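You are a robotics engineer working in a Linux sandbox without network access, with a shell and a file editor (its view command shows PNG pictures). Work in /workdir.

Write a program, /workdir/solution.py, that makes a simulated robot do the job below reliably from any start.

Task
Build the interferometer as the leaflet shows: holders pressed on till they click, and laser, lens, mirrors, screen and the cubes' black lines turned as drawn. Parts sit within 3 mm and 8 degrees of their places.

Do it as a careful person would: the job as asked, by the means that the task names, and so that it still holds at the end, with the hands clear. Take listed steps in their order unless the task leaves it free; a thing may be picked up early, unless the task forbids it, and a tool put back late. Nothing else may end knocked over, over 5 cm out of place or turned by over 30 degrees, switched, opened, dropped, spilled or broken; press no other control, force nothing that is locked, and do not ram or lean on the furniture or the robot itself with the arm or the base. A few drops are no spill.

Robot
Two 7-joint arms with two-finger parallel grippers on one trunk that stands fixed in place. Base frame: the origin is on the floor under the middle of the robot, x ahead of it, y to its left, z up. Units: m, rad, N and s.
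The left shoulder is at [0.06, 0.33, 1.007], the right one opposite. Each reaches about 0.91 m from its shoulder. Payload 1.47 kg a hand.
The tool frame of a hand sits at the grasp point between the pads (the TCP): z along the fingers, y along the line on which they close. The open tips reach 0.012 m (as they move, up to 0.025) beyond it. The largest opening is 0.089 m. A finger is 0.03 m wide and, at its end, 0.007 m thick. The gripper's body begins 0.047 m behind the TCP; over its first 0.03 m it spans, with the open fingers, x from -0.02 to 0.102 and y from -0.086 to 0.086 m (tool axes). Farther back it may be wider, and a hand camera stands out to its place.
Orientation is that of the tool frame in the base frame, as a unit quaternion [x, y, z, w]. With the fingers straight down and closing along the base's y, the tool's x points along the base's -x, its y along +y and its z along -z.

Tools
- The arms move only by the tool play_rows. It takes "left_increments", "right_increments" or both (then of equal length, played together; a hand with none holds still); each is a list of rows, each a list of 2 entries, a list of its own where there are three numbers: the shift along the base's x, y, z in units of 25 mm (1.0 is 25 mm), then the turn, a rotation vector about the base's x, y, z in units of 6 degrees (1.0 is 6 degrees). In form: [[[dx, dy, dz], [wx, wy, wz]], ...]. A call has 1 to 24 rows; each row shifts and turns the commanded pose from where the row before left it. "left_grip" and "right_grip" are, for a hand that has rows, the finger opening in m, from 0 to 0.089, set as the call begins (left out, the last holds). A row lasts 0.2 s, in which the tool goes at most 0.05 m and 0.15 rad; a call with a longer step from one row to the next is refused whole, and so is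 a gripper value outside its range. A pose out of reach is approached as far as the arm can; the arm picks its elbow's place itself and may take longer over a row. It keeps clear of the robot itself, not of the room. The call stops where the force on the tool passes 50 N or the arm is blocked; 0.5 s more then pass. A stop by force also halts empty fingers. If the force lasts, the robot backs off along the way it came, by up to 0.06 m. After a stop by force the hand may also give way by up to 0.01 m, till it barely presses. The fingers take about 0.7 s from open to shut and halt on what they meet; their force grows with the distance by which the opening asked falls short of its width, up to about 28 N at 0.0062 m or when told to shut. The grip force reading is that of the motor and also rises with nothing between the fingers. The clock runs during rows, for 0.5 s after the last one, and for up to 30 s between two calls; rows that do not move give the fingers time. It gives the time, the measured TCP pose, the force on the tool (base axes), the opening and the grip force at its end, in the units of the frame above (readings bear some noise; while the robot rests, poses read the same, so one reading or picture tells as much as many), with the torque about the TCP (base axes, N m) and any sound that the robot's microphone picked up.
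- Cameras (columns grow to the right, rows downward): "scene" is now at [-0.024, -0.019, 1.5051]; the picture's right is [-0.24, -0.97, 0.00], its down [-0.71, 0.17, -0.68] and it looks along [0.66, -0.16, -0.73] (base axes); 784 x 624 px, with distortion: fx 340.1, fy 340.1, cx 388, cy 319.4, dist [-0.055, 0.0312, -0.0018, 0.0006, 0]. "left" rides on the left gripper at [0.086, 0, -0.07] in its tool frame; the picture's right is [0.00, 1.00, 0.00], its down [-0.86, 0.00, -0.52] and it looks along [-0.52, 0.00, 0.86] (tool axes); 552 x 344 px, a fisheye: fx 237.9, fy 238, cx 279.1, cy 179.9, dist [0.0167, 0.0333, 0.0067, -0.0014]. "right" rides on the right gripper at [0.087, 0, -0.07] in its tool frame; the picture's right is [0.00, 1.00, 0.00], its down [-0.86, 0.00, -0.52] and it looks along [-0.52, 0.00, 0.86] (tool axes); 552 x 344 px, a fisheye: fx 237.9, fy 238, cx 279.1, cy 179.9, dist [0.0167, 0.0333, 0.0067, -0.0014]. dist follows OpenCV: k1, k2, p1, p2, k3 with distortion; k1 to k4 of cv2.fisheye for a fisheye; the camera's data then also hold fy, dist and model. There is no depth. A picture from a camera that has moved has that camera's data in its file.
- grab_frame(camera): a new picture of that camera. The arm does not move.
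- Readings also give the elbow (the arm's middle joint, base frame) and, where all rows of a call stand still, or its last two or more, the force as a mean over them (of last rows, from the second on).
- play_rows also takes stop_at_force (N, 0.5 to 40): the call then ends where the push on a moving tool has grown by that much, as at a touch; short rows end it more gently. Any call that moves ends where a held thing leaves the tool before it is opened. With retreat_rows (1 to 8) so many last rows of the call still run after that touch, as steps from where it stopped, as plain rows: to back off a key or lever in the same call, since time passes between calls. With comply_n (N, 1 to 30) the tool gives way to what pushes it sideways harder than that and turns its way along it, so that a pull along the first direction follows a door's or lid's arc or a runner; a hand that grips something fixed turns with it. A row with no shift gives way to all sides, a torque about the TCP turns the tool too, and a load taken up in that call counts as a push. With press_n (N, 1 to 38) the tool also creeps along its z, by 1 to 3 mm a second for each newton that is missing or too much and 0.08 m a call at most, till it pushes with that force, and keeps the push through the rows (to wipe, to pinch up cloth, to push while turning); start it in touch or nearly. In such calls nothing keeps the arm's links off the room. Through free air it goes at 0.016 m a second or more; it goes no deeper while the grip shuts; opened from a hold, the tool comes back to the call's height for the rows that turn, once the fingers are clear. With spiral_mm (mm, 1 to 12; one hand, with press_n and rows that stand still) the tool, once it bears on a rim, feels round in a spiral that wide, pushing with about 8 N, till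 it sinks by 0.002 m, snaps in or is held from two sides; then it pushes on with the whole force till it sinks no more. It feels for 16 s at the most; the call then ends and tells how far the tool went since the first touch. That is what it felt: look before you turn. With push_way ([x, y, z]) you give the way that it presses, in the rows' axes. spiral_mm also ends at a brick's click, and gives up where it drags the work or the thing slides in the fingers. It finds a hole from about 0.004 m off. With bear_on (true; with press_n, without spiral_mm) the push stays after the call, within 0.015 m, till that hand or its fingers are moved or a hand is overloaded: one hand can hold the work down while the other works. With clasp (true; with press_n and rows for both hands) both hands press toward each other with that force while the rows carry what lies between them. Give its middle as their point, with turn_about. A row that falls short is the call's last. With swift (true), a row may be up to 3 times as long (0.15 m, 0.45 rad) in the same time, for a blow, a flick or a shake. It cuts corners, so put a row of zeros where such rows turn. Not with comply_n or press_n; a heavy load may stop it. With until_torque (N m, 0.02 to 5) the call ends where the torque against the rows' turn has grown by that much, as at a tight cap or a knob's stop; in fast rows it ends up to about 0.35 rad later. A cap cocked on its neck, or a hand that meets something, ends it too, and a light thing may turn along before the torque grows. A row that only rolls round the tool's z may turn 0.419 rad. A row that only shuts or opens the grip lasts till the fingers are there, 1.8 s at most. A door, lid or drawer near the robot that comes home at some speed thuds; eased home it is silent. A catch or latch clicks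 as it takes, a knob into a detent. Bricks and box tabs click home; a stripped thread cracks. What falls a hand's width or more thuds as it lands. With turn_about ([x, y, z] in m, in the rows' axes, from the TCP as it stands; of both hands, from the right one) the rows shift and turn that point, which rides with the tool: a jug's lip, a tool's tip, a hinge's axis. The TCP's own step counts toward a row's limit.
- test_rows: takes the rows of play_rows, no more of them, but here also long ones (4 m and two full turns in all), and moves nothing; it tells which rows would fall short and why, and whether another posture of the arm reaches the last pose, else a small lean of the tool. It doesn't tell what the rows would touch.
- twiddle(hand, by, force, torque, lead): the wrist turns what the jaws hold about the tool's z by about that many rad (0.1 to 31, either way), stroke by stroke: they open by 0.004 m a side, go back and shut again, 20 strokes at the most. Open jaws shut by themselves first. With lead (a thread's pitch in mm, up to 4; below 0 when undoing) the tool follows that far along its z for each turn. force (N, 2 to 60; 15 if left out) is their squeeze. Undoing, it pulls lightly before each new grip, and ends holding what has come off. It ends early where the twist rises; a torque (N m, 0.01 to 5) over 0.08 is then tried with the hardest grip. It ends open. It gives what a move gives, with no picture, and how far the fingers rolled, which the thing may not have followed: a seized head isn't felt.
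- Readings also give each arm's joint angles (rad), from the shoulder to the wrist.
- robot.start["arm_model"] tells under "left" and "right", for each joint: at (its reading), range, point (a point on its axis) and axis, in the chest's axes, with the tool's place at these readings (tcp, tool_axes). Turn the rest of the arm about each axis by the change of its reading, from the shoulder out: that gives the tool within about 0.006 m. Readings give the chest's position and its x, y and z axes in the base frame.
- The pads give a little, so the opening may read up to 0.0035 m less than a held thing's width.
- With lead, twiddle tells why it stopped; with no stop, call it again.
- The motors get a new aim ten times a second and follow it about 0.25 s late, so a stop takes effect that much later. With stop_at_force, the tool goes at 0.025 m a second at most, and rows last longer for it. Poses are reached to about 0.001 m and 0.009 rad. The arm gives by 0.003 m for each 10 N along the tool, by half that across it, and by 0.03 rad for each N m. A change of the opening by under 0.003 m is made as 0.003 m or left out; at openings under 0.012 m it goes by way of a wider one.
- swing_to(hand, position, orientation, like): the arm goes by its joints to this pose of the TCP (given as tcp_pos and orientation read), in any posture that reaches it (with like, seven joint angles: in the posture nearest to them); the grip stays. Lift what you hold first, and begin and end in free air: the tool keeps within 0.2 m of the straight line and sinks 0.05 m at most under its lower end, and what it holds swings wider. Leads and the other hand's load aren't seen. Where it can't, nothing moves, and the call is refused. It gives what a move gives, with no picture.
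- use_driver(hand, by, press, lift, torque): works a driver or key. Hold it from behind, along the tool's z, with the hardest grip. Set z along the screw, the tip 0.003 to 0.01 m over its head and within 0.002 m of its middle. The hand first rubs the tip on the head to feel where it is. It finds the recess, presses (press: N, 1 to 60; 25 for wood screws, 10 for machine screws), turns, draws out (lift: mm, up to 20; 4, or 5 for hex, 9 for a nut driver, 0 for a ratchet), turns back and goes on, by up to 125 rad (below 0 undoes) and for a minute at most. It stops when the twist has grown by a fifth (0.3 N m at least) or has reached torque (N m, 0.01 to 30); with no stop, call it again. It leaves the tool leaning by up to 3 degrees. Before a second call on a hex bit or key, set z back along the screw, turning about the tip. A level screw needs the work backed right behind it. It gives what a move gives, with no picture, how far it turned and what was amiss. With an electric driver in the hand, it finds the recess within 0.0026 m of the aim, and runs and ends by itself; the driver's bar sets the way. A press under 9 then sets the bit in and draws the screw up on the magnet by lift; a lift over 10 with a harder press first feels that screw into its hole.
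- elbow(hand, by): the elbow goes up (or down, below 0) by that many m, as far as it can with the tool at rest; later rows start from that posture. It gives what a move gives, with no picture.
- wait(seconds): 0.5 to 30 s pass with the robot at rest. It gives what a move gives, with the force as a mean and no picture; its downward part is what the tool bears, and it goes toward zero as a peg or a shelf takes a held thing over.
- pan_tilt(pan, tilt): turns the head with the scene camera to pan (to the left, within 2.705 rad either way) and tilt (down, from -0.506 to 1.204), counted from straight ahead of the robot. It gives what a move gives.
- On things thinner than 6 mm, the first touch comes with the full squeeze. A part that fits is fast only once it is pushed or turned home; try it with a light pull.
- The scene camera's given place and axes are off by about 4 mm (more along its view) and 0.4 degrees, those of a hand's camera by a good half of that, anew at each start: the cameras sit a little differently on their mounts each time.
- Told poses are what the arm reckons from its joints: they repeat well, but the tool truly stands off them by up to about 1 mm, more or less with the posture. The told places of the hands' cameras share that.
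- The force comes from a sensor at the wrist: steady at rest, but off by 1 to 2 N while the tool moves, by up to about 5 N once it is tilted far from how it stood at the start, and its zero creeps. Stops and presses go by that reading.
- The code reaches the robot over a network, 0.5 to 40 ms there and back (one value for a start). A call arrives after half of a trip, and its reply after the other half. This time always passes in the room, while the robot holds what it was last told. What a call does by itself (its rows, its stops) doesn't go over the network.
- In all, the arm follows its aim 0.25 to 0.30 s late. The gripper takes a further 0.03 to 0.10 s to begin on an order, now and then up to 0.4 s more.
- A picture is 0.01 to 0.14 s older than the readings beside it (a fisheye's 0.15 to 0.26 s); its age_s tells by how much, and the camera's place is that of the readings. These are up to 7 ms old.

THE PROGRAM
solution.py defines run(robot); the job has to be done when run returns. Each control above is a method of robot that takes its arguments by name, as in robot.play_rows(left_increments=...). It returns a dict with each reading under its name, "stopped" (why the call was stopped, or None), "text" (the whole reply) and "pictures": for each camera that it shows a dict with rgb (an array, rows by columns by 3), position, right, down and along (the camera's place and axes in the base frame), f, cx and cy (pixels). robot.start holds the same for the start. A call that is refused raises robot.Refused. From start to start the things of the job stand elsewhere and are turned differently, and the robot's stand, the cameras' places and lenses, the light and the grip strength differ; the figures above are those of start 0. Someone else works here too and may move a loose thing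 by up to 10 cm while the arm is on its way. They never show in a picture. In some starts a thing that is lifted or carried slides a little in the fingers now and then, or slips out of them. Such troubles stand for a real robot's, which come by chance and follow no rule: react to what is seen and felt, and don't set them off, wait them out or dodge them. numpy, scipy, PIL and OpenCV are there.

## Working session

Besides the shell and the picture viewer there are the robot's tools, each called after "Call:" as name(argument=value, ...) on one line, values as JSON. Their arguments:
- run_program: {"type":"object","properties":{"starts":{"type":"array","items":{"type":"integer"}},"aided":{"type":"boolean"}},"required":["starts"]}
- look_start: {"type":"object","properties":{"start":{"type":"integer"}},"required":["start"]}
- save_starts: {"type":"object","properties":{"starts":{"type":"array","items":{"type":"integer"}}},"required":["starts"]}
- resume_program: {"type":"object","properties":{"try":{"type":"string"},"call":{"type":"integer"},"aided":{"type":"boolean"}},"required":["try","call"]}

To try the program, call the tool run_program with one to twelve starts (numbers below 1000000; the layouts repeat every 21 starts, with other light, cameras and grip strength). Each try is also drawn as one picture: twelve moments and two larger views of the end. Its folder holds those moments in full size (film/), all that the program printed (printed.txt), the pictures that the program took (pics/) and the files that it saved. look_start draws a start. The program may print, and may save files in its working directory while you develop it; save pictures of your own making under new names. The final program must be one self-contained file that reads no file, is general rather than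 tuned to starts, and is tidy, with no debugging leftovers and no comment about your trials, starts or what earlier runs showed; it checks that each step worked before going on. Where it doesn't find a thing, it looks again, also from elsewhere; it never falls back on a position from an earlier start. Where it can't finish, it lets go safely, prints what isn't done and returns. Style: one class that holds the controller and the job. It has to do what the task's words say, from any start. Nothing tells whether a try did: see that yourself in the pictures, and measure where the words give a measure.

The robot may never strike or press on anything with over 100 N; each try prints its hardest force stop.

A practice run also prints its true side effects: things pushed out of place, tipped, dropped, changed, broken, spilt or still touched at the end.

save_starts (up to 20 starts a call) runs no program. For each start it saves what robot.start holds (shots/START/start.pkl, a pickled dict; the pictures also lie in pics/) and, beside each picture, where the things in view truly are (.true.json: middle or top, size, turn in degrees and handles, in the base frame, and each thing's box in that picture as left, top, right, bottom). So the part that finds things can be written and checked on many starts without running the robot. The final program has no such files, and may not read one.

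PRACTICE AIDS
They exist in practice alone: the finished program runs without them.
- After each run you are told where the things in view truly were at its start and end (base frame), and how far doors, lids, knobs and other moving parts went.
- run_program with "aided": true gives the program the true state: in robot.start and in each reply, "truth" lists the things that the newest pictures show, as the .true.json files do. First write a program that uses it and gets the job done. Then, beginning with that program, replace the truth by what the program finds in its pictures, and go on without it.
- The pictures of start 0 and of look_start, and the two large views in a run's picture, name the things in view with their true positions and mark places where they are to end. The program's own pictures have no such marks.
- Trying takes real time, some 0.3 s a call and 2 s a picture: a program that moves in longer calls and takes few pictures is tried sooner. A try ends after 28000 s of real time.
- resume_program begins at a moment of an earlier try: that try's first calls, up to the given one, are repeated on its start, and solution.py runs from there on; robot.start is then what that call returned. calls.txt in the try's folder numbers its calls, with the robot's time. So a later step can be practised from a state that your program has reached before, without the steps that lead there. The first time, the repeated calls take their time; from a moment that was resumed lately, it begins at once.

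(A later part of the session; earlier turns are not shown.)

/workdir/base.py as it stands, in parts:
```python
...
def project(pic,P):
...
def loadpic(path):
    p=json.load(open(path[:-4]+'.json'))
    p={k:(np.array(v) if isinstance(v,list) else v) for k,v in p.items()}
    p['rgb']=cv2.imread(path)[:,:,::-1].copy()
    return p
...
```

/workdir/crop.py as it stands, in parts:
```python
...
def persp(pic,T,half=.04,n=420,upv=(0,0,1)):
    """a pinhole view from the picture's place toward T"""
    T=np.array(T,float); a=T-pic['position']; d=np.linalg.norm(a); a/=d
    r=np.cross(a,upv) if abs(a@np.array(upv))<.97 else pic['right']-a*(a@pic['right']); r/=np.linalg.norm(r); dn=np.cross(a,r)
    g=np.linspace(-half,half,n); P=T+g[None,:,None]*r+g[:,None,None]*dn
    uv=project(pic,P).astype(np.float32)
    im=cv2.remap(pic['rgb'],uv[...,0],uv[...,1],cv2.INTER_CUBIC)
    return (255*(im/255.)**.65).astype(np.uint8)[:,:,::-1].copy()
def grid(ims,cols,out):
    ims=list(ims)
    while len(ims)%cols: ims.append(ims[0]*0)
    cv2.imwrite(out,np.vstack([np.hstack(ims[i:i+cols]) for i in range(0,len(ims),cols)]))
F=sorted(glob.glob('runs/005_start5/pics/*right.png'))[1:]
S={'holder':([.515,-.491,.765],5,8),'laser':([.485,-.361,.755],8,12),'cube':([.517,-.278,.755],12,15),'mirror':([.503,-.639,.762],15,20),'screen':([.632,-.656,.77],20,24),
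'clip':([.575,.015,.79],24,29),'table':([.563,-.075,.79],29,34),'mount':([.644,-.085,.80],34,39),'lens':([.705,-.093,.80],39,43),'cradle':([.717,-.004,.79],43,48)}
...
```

View /workdir/v/b.png

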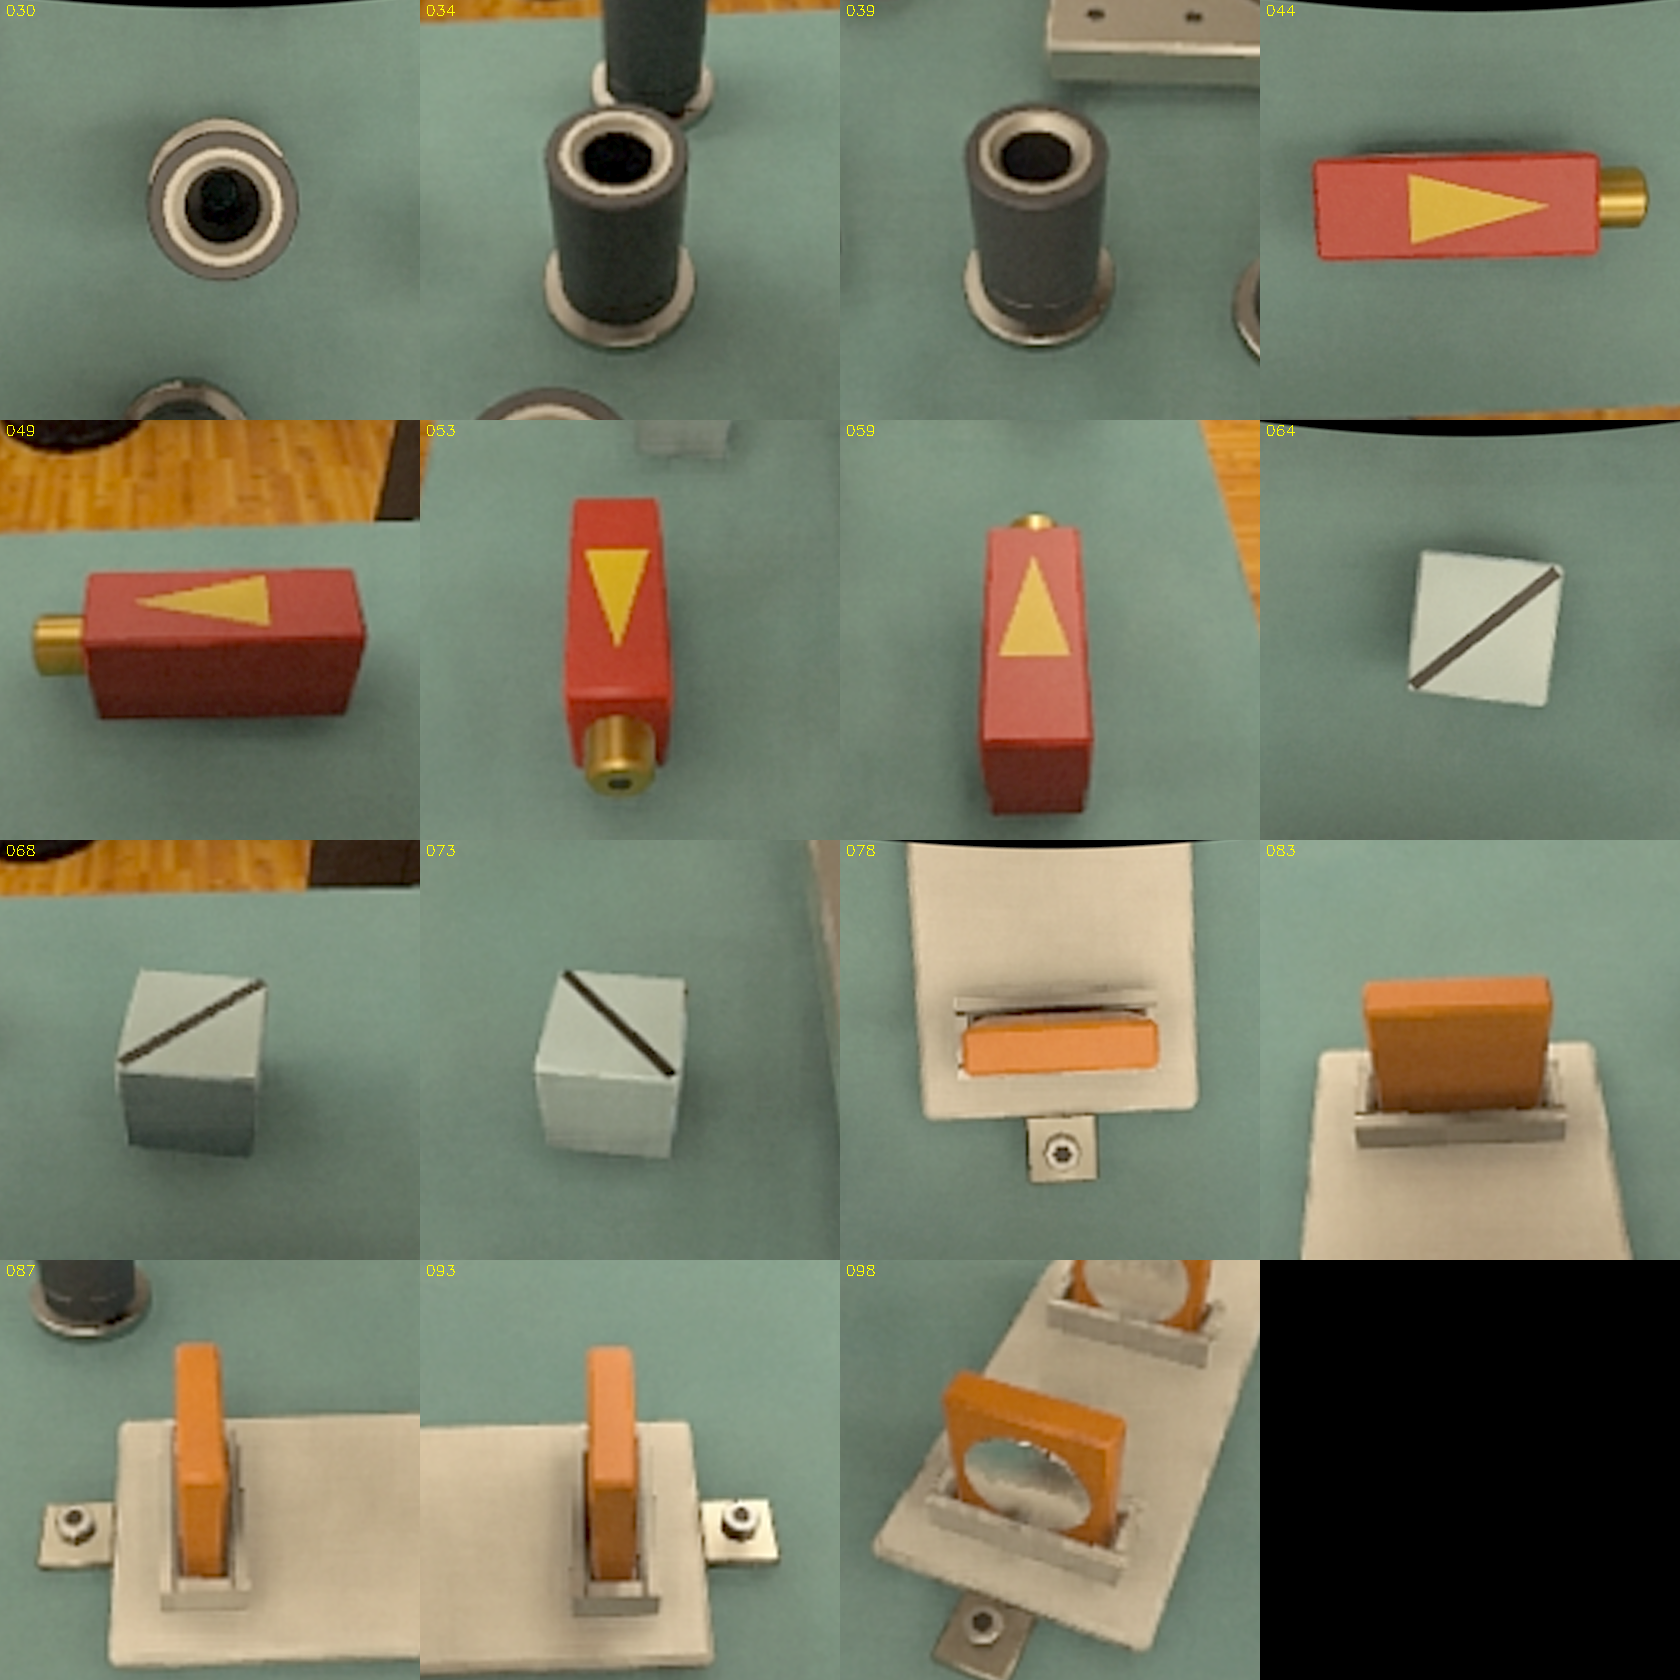

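View /workdir/v/c.png

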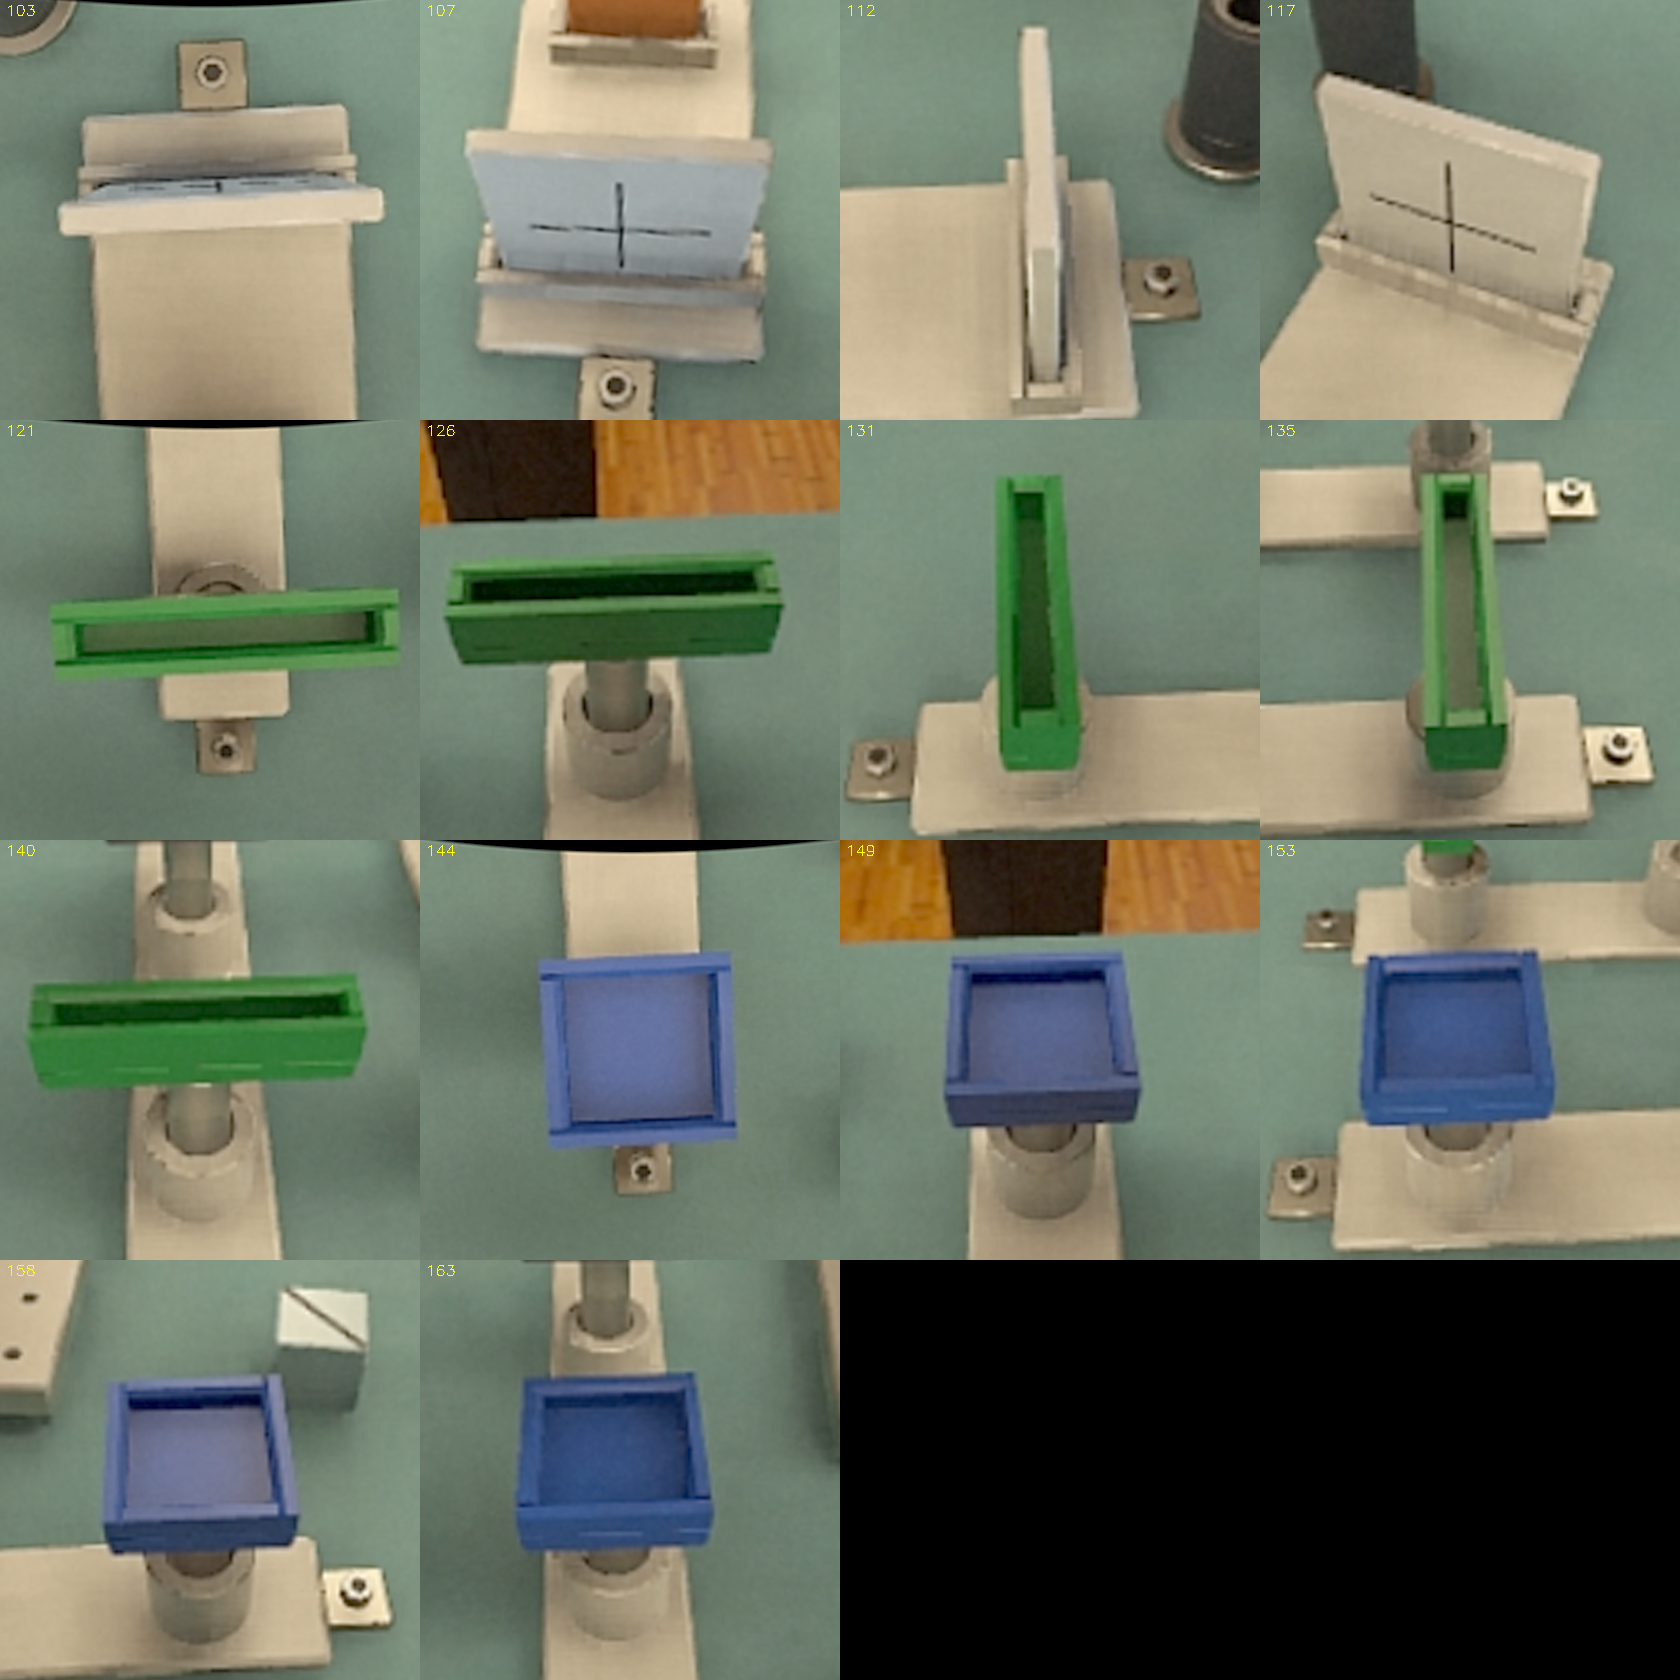

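View /workdir/v/a.png

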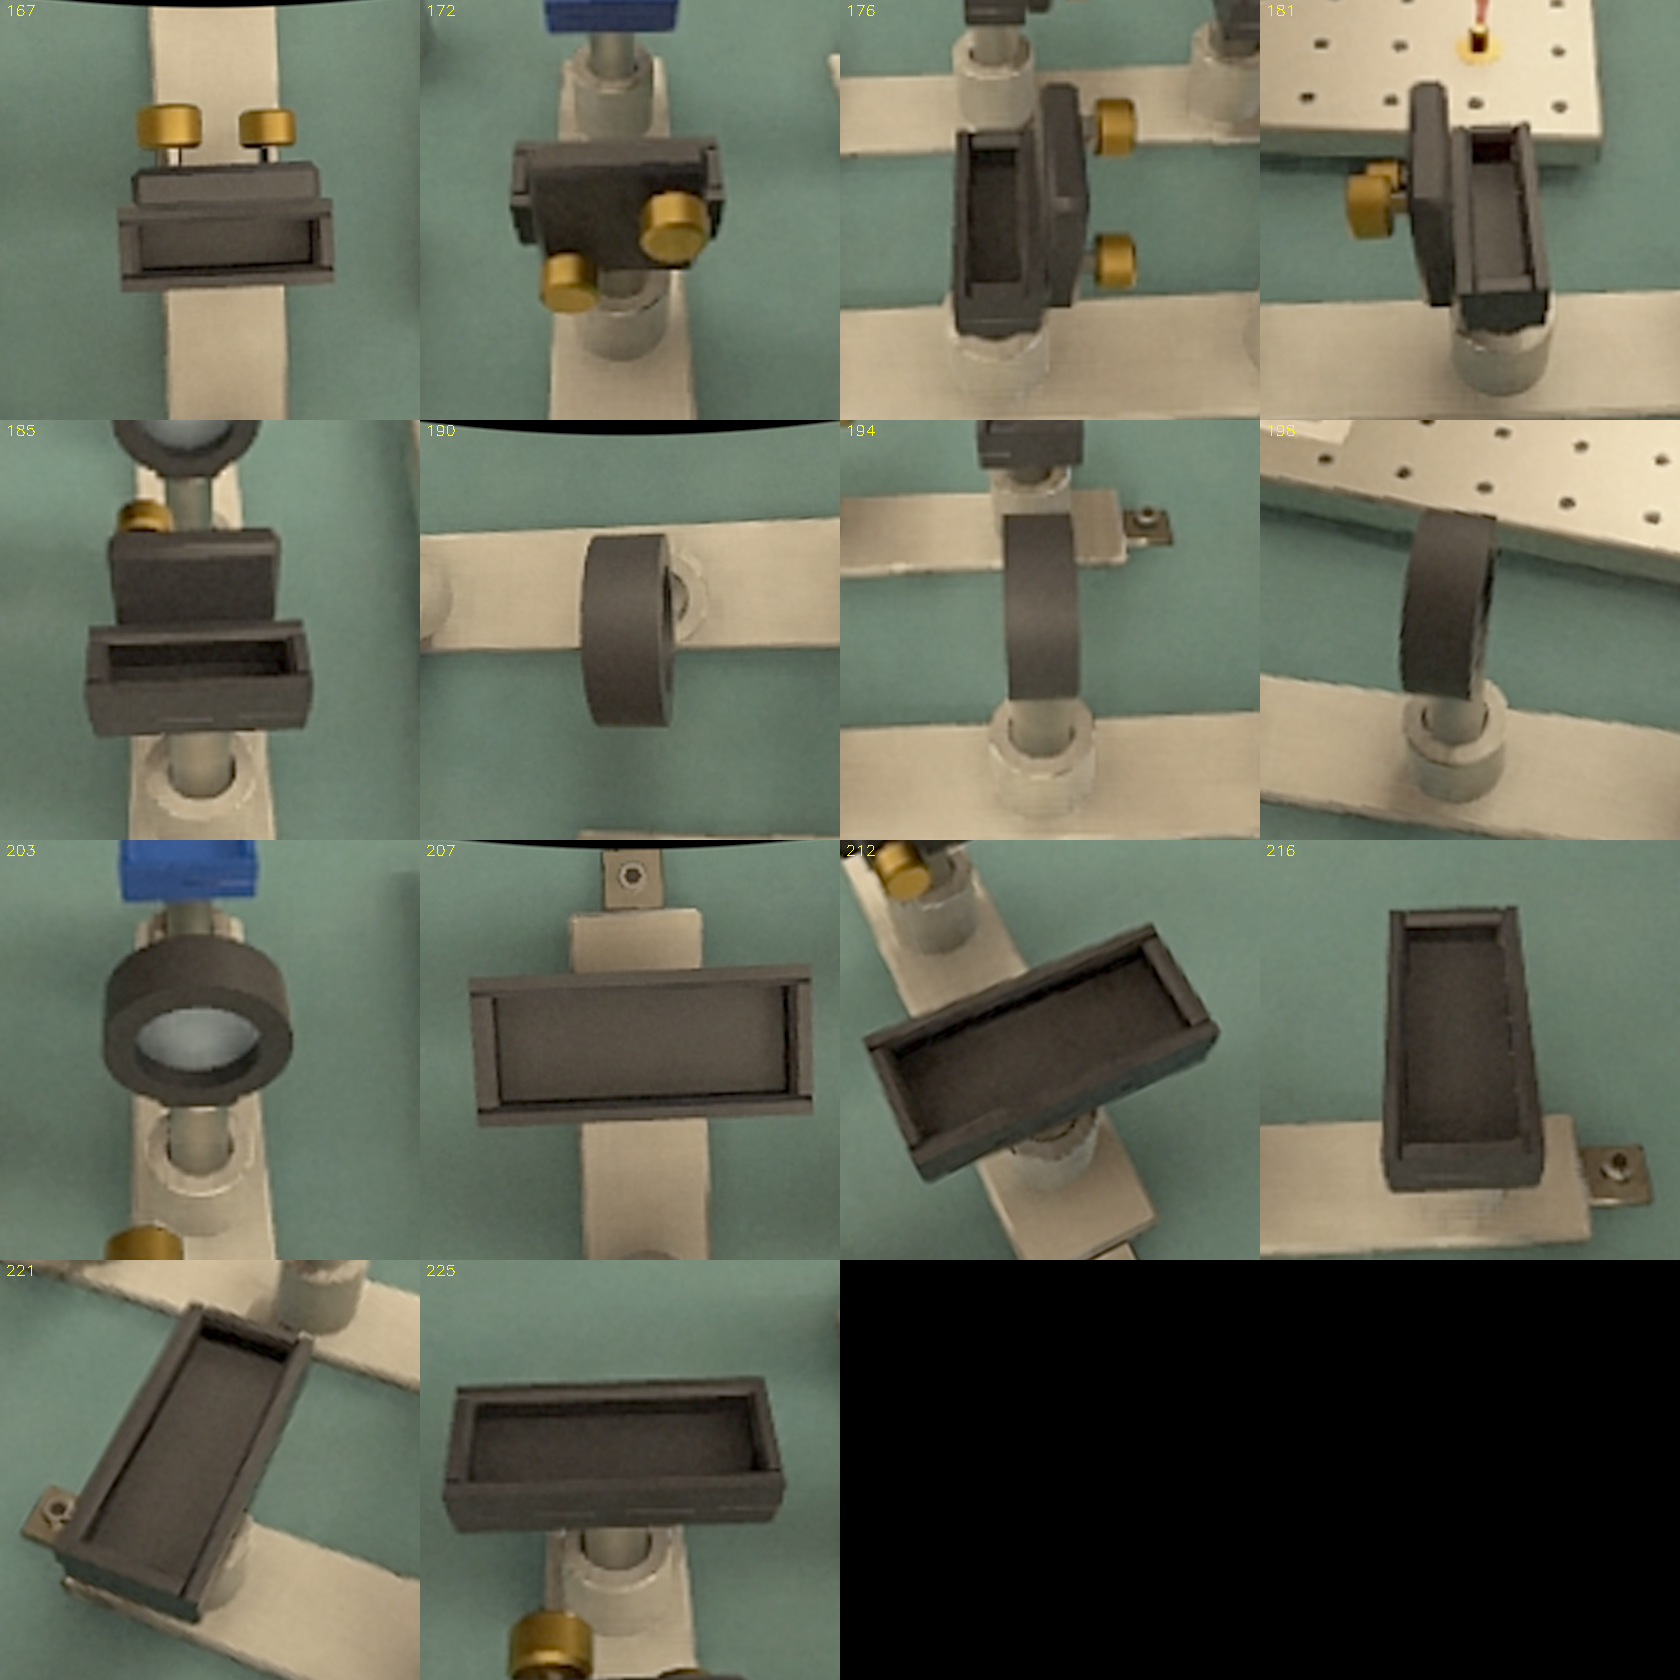

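```bash
cd /workdir; cat > cal0.py <<'E'
from base import *
from crop import F
from scipy.optimize import least_squares
from scipy.ndimage import map_coordinates
U,V=np.meshgrid(np.arange(12)*.025-.1375,np.arange(9)*.025-.1)
G=np.c_[U.ravel(),V.ravel(),0*U.ravel()]
ci,ri=np.meshgrid(np.arange(12),np.arange(9)); ci=ci.ravel(); ri=ri.ravel()
bad=((ri==1)&(ci>=1)&(ci<=10))|((ci==10)&(ri>=1)&(ri<=7))|((ci==7)&(ri>=1)&(ri<=4))|((ri==4)&(ci>=7)&(ci<=10))|((ri>=6)&(ri<=7)&(ci<=4))
for c,r in((7,1),(10,1),(7,4),(10,4)):
    for s in(-1,1): bad|=(ci==c+s)&(ri==r+s)
G=G[~bad]
def bw(b,P): return Rot.from_euler('z',b[3]).apply(P)+b[:3]
def fix(p,x,y=np.zeros(6)):
    q=dict(p); A=np.array([p['right'],p['down'],p['along']])
    q['position']=p['position']+x[:3]@A+y[:3]
    B=Rot.from_rotvec(x[3:6]).as_matrix().T@A@Rot.from_rotvec(y[3:]).as_matrix().T; q['right'],q['down'],q['along']=B
    return q
def dots(p,b,rad=.006):
    g=p['rgb'].astype(np.float32).mean(2); a=np.arange(-rad,rad+1e-9,.0004); X,Y=np.meshgrid(a,a); out=[]
    for P in G:
        c=P.copy()
        uv=project(p,bw(b,c)[None])[0]
        if not(8<uv[0]<544 and 8<uv[1]<320) or np.linalg.norm(bw(b,c)-p['position'])>.3: continue
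        for it in range(3):
            Q=c+np.stack([X,Y,0*X],-1).reshape(-1,3); w=project(p,bw(b,Q)); v=map_coordinates(g,[w[:,1],w[:,0]],order=1).reshape(X.shape)
            rr=np.hypot(X,Y); bg=np.median(v[(rr>.0045)&(rr<.006)]); d=np.clip(1-v/(bg+1)-.12,0,1)*(rr<(.006 if it==0 else .0042))
            if d.sum()<1: break
            c=c+[(d*X).sum()/d.sum(),(d*Y).sum()/d.sum(),0]
        else:
            if bg>40 and d.max()>.2 and np.std(v[(rr>.0045)&(rr<.006)])<.1*bg and 10<d.sum()<80: out.append((P,project(p,bw(b,c)[None])[0]))
    return np.array([o[0] for o in out]),np.array([o[1] for o in out])
if __name__=='__main__':
    pics=[loadpic(f) for f in F]
    b=np.array([.671,-.311,.753,np.radians(-103)]); x=np.zeros(6)
    for rnd in range(3):
        obs=[(i,)+dots(fix(p,x),b) for i,p in enumerate(pics)]; obs=[o for o in obs if len(o[1])>=10]
        def res(z): return np.concatenate([(project(fix(pics[i],z[4:]),bw(z,P))-uv).ravel() for i,P,uv in obs])
        r=least_squares(res,np.r_[b,x],loss='soft_l1',f_scale=.3,x_scale=1e-3); b=r.x[:4]; x=r.x[4:]
        print(len(obs),b.round(5),np.degrees(b[3]),(x[:3]*1e3).round(2),np.degrees(x[3:]).round(3),np.median(np.abs(r.fun)))
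    for i,P,uv in obs:
        f=lambda y:(project(fix(pics[i],x,y),bw(b,P))-uv).ravel()
        r=least_squares(f,np.zeros(6),loss='soft_l1',f_scale=.2,x_scale=1e-3)
        r3=least_squares(lambda y:f(np.r_[y,0,0,0]),np.zeros(3),loss='soft_l1',f_scale=.2,x_scale=1e-3)
        print(F[i][-13:-10],len(P),'%.2f %.2f %.2f'%(np.median(np.abs(f(np.zeros(6)))),np.median(np.abs(r3.fun)),np.median(np.abs(r.fun))),(r3.x*1e3).round(2),(r.x[:3]*1e3).round(2),np.degrees(r.x[3:]).round(2))
    np.save('cal5.npy',np.r_[b,x])
E
python3 cal0.py
```

```text
20 [ 0.66999 -0.30998  0.75719 -1.79276] -102.71734821412677 [-2.91  0.78  0.78] [-0.201  0.074 -0.03 ] 0.24640569136923318
21 [ 0.66995 -0.31001  0.75728 -1.79293] -102.72731475085794 [-2.84  0.8   0.74] [-0.221  0.054 -0.023] 0.2413188581583654
21 [ 0.66995 -0.31001  0.75728 -1.79293] -102.72731994833683 [-2.84  0.8   0.74] [-0.221  0.054 -0.023] 0.2413323597738497
005 56 0.09 0.06 0.05 [ 0.   -0.07  0.  ] [ 0.81 -0.2  -0.44] [0.04 0.22 0.01]
010 49 0.70 0.05 0.04 [-0.53 -0.47 -0.95] [-0.35 -0.44 -0.92] [-0.01  0.05 -0.01]
015 54 0.42 0.06 0.05 [-0.39  0.42 -0.15] [ 0.22  0.69 -0.3 ] [-0.07  0.16  0.01]
020 44 0.36 0.08 0.05 [-0.38  0.15 -0.46] [-0.09  0.08 -0.68] [ 0.05  0.16 -0.  ]
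025 53 0.22 0.17 0.08 [ 0.25 -0.03 -0.02] [ 0.65 -0.25 -0.21] [0.14 0.12 0.07]
039 14 0.18 0.12 0.04 [0.27 0.11 0.03] [ 0.86 -0.53  0.15] [0.13 0.19 0.08]
053 32 0.17 0.10 0.06 [ 0.06 -0.11  0.31] [ 0.49 -0.53  0.58] [0.1  0.15 0.07]
059 14 0.18 0.09 0.04 [ 0.66 -0.31 -0.47] [ 1.09  0.13 -0.39] [-0.13  0.16 -0.07]
068 10 0.46 0.06 0.02 [ 0.44 -0.1  -0.09] [ 0.4  -0.23 -0.1 ] [ 0.04 -0.01 -0.04]
073 39 0.27 0.09 0.04 [-0.   -0.36  0.33] [ 0.29 -0.66  0.62] [0.09 0.15 0.03]
158 14 0.44 0.04 0.03 [ 0.26 -0.41  0.55] [ 0.52 -0.16  0.29] [-0.1  0.1  0. ]
163 17 0.19 0.07 0.04 [-0.19  0.53  0.5 ] [-0.34 -0.01  1.23] [0.16 0.08 0.09]
167 21 0.15 0.07 0.03 [0.07 0.01 0.25] [ 0.78 -0.29  0.6 ] [ 0.12  0.19 -0.05]
172 25 0.11 0.08 0.03 [-0.46 -0.16 -0.77] [ 0.44 -0.43 -1.28] [ 0.05  0.33 -0.02]
181 18 0.21 0.06 0.04 [ 0.33  0.08 -0.02] [ 0.23  0.12 -0.12] [-0.02  0.07  0.08]
185 30 0.24 0.04 0.03 [-0.    0.61  0.48] [0.01 0.43 0.83] [0.08 0.03 0.01]
198 22 0.23 0.07 0.05 [0.43 0.19 0.47] [0.41 0.4  0.13] [-0.08  0.06  0.06]
203 32 0.20 0.05 0.04 [-0.02  0.83  0.47] [0.16 0.64 1.04] [0.12 0.08 0.  ]
207 14 0.37 0.06 0.03 [-0.48 -0.05 -0.52] [-0.01 -0.11 -0.88] [-0.01  0.21  0.02]
212 16 0.20 0.07 0.03 [-0.03  0.45  0.41] [ 0.61 -0.23  0.3 ] [ 0.14  0.19 -0.06]
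225 13 0.30 0.02 0.02 [-0.52  0.55  0.27] [-0.17  0.57  0.33] [ 0.    0.07 -0.05]
```

```bash
cd /workdir; cat > vis0.py <<'E'
from base import *
from scipy.ndimage import map_coordinates
def frame(p=(0,0,0),yaw=0.):
    T=np.eye(4); T[:3,:3]=Rot.from_euler('z',yaw).as_matrix(); T[:3,3]=p; return T
def apply(T,P): return P@T[:3,:3].T+T[:3,3]
def line(a,b,n1,n2,smooth=False,n=None):
    a,b=np.array(a,float),np.array(b,float); L=np.linalg.norm(b-a); n=n or max(1,int(round(L/1.5)))
    t=(np.arange(n)+.5)/n
    return np.c_[(a+t[:,None]*(b-a))*1e-3,np.tile(np.r_[(b-a)/L,n1,n2,smooth],(n,1))]
def prism(poly,lo,hi,axis=2,smooth=False):
    idx={2:[0,1,2],0:[2,0,1],1:[1,2,0]}[axis]
    w=lambda a,b,c:np.array([a,b,c],float)[idx]
    poly=np.array(poly,float); nx=np.roll(poly,-1,0); d=nx-poly; nr=np.c_[d[:,1],-d[:,0]]/np.linalg.norm(d,axis=1)[:,None]
    E=[];H=[np.r_[w(0,0,1),hi*1e-3],np.r_[w(0,0,-1),-lo*1e-3]]
    for i in range(len(poly)):
        n=w(*nr[i],0); H.append(np.r_[n,nr[i]@poly[i]*1e-3])
        k=1 if smooth else 8
        E+=[line(w(*poly[i],hi),w(*nx[i],hi),n,w(0,0,1),n=k),line(w(*poly[i],lo),w(*nx[i],lo),n,w(0,0,-1),n=k),line(w(*poly[i],lo),w(*poly[i],hi),n,w(*nr[i-1],0),smooth,n=8)]
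    return np.vstack(E),np.array(H)
def box(x0,x1,y0,y1,z0,z1): return prism([(x0,y0),(x1,y0),(x1,y1),(x0,y1)],z0,z1)
def circ(a,b,r,n=32): t=np.arange(n)*2*np.pi/n; return np.c_[a+r*np.cos(t),b+r*np.sin(t)]
def cyl(axis,a,b,r,lo,hi): return prism(circ(a,b,r),lo,hi,axis,True)
def mark(poly,z,n=8): 
    return np.vstack([line((*a,z),(*b,z),(0,0,1),(0,0,1),n=n) for a,b in zip(poly,np.roll(poly,-1,0))]),None
def rect(a,b): return np.array([(-a,-b),(a,-b),(a,b),(-a,b)])
def hidden(P,c,Hs):
    d=c-P; d/=np.linalg.norm(d,axis=1)[:,None]; out=np.zeros(len(P),bool)
    for H in Hs:
        if H is None: continue
        den=d@H[:,:3].T; num=H[:,3]-2e-4-P@H[:,:3].T; t=num/np.where(np.abs(den)<1e-9,1e-9,den)
        out|=np.maximum(np.where(den<0,t,-1).max(1),0)<np.where(den>=0,t,1).min(1)
    return out
def seen(solids,T,pic,occ=None):
    E=np.vstack([s[0] for s in solids]); c=apply(np.linalg.inv(T),pic['position']); d=c-E[:,:3]
    f1=(d*E[:,6:9]).sum(1)>0; f2=(d*E[:,9:12]).sum(1)>0
    m=np.where(E[:,12]>0,f1!=f2,f1|f2); m[m]=~hidden(E[m,:3],c,[s[1] for s in (occ or solids)])
    return E,m
def normals(pic,T,E):
    uv=project(pic,apply(T,E[:,:3])); t=project(pic,apply(T,E[:,:3]+E[:,3:6]*1e-4))-uv; t/=np.linalg.norm(t,axis=1)[:,None]
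    return uv,np.c_[-t[:,1],t[:,0]]
def measure(pic,uv,n,R=2.5):
    if 'sm' not in pic: pic['sm']=cv2.GaussianBlur(pic['rgb'].astype(np.float32),(0,0),.6)
    s=np.arange(-R-1,R+1.01,.25); q=(uv[:,None]+s[None,:,None]*n[:,None]).astype(np.float32)
    v=cv2.remap(pic['sm'],q[...,0],q[...,1],cv2.INTER_CUBIC); g=np.linalg.norm(v[:,4:]-v[:,:-4],axis=2); s=s[2:-2]
    pk=(g[:,1:-1]>=g[:,2:])&(g[:,1:-1]>g[:,:-2]); k=np.argmax(pk*np.sqrt(g[:,1:-1])*np.exp(-.5*(s[1:-1]/R*1.5)**2),1)+1; i=np.arange(len(k))
    a,b,c=g[i,k-1],g[i,k],g[i,k+1]
    return s[k]+.125*(a-c)/np.minimum(a-2*b+c,-1e-6),b*pk[i,k-1]
E
cat > dims.py <<'E'
from vis0 import *
from crop import F,S,persp,grid
from cal0 import fix
from scipy.optimize import least_squares
import sys
cal=np.load('cal5.npy')
def pocket(a,b,z0,z1,ia,ib): return [box(-a,a,-b,b,z0,z1),mark(rect(ia,ib),z1-1)]
M={
'holder':(dict(r=12,rf=15.5,hf=3,h=43,rb=6.4,rc=9),lambda r,rf,hf,h,rb,rc:[cyl(2,0,0,r,hf,h),cyl(2,0,0,rf,0,hf),mark(circ(0,0,rc),h,1),mark(circ(0,0,rb),h-2,1)],(.515,-.491,.74,0)),
'cube':(dict(a=12.5,h=25,w=.9),lambda a,h,w:[box(-a,a,-a,a,0,h),mark(rect(16,w)@np.array([[.7071,.7071],[-.7071,.7071]]),h)],(.517,-.278,.74,-107)),
'laser':(dict(a=25,b=9,h=25,rn=6,zn=15,ln=35,t0=-8,t1=16,tw=6),lambda a,b,h,rn,zn,ln,t0,t1,tw:[box(-a,a,-b,b,0,h),cyl(0,0,zn,rn,a,ln),mark([(t0,-tw),(t1,0),(t0,tw)],h)],(.4858,-.356,.74,-99)),
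'mirror':(dict(a=16,b=4,h=36),lambda a,b,h:[box(-a,a,-b,b,9,h)],(.503,-.639,.745,-98)),
'screen':(dict(a=25,b=2.5,h=50),lambda a,b,h:[box(-a,a,-b,b,9,h)],(.632,-.656,.745,-98)),
'clip':(dict(a=29,b=6.5,z0=46,z1=60,ia=25.5,ib=3,r=6),lambda r,**k:pocket(**k)+[cyl(2,0,0,r,22,k['z0'])],(.575,.015,.745,-98)),
'table':(dict(a=16.5,b=16.5,z0=46,z1=56,ia=13,ib=13,r=6),lambda r,**k:pocket(**k)+[cyl(2,0,0,r,22,k['z0'])],(.563,-.075,.745,-98)),
'cradle':(dict(a=29,b=13,z0=46,z1=57,ia=25.5,ib=9.5,r=6),lambda r,**k:pocket(**k)+[cyl(2,0,0,r,22,k['z0'])],(.717,-.004,.745,-98)),
'lens':(dict(R=16.5,b=6,zc=63.5,r=6),lambda R,b,zc,r:[cyl(1,zc,0,R,-b,b),cyl(2,0,0,r,22,zc-R)],(.705,-.093,.745,-98)),
'mount':(dict(a=20,b=8,z0=44,z1=57,ia=16.5,ib=4.5,r=6,pa=16,p0=8,p1=14,pz=76,kx=9,kz1=68,kz0=51,kr=5.5,k0=18,k1=25),
  lambda r,pa,p0,p1,pz,kx,kz1,kz0,kr,k0,k1,**k:pocket(**k)+[cyl(2,0,0,r,22,k['z0']),box(-pa,pa,p0,p1,k['z0'],pz),cyl(1,kz1,-kx,kr,k0,k1),cyl(1,kz0,kx,kr,k0,k1)],(.6365,-.084,.745,-98)),
}
def show(pics,sol,Ts,ctr):
    ims=[]
    for p,T in zip(pics,Ts):
        im=persp(p,ctr,n=420); E,m=seen(sol,T,p); P=apply(T,E[m,:3])
        a=np.array(ctr)-p['position']; d=np.linalg.norm(a); a/=d
        r=np.cross(a,(0,0,1)) if abs(a[2])<.97 else p['right']-a*(a@p['right']); r/=np.linalg.norm(r); dn=np.cross(a,r)
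        Q=P-p['position']; Q=Q/(Q@a)[:,None]*d
        for x,y in zip(Q@r,Q@dn): cv2.circle(im,(int(round((x/.08+.5)*419*16)),int(round((y/.08+.5)*419*16))),14,(255,0,255),-1,cv2.LINE_AA,4)
        ims.append(im)
    return ims
ims=[]
for name in sys.argv[1:]:
    D,fn,p0=M[name]; ctr,a,b=S[name]; pics=[fix(loadpic(f),cal[4:]) for f in F[a:b]]
    keys=list(D); d0=np.array([D[k] for k in keys],float); nv=len(pics)
    z0=np.r_[np.zeros(6),d0,np.zeros(3*nv)]; z=z0.copy()
    def poses(z):
        T=frame(np.array(p0[:3])+z[:3]*1e-3,np.radians(p0[3]+z[3])); R=np.eye(4); R[:3,:3]=Rot.from_rotvec([*np.radians(z[4:6]),0]).as_matrix(); T=T@R
        return [frame(z[6+len(keys)+3*i:][:3]*1e-3)@T for i in range(nv)]
    sol=lambda z:fn(**dict(zip(keys,z[6:6+len(keys)])))
    for it,R in enumerate((5,4,3,2.5,2,2,2)):
        obs=[]; so=sol(z)
        for p,T in zip(pics,poses(z)):
            E,m=seen(so,T,p); uv,n=normals(p,T,E[m]); s,g=measure(p,uv,n,R); obs.append((m,uv+s[:,None]*n,n,np.minimum(g/25,1)))
        sig=np.r_[5,5,.3,3,1.5,1.5,np.full(len(keys),.05 if it<2 else 2),np.full(3*nv,.4)]
        def res(z):
            E=np.vstack([s[0] for s in sol(z)])
            r=np.concatenate([((project(p,apply(T,E[m,:3]))-t)*n).sum(1)*w for p,T,(m,t,n,w) in zip(pics,poses(z),obs)])
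            c=.4*R/2; return np.r_[np.sign(r)*c*np.sqrt(np.log1p((r/c)**2))/.5,(z-z0)/sig]
        z=least_squares(res,z,max_nfev=6).x
    print(name,z[:6].round(2),dict(zip(keys,z[6:].round(2).tolist())))
    ims+=show(pics,sol(z),poses(z),ctr)[:4]
grid(ims,4,'v/a.png')
E
time python3 dims.py holder cube laser mirror screen clip table;time python3 dims.py cradle lens mount
```

```text
holder [ 0.74  0.4  -0.01 -1.94  0.07 -0.26] {'r': 12.41, 'rf': 15.53, 'hf': 5.95, 'h': 43.57, 'rb': 6.4, 'rc': 9.6}
cube [-0.1   0.24  0.14  0.67  0.24  0.26] {'a': 12.24, 'h': 24.89, 'w': 1.14}
laser [ 0.11 -0.03  0.2   0.43 -0.    0.95] {'a': 24.76, 'b': 8.86, 'h': 24.91, 'rn': 5.93, 'zn': 13.59, 'ln': 34.26, 't0': -8.25, 't1': 16.27, 'tw': 6.05}
mirror [ 0.64  0.55 -1.29  0.38  0.01  0.13] {'a': 15.82, 'b': 3.98, 'h': 38.48}
screen [ 1.17  0.53 -0.29  0.32  0.55  0.2 ] {'a': 24.75, 'b': 2.44, 'h': 50.7}
clip [-0.81 -0.05 -0.15  0.66 -0.2  -0.1 ] {'a': 28.82, 'b': 6.37, 'z0': 46.5, 'z1': 60.67, 'ia': 25.5, 'ib': 3.0, 'r': 7.3}
table [-0.15  0.86  0.08  0.49  0.07 -0.02] {'a': 16.38, 'b': 16.35, 'z0': 45.94, 'z1': 56.16, 'ia': 13.0, 'ib': 13.0, 'r': 7.71}
cradle [ 0.59  0.07  0.13  0.57  0.34 -0.2 ] {'a': 28.87, 'b': 12.88, 'z0': 45.81, 'z1': 57.23, 'ia': 25.5, 'ib': 9.5, 'r': 7.77}
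lens [ 0.53 -0.28 -0.03  0.74 -0.   -0.09] {'R': 16.86, 'b': 5.97, 'zc': 64.18, 'r': 7.44}
mount [-1.98  0.31  0.18  0.58 -1.81  0.15] {'a': 19.92, 'b': 7.87, 'z0': 46.52, 'z1': 59.25, 'ia': 16.5, 'ib': 4.5, 'r': 7.24, 'pa': 14.83, 'p0': 8.15, 'p1': 15.1, 'pz': 76.11, 'kx': 9.01, 'kz1': 70.15, 'kz0': 53.16, 'kr': 5.27, 'k0': 18.17, 'k1': 24.81}
real	0m34.466s
user	0m45.744s
sys	0m0.455s

real	0m38.869s
user	0m42.798s
sys	0m0.268s
```

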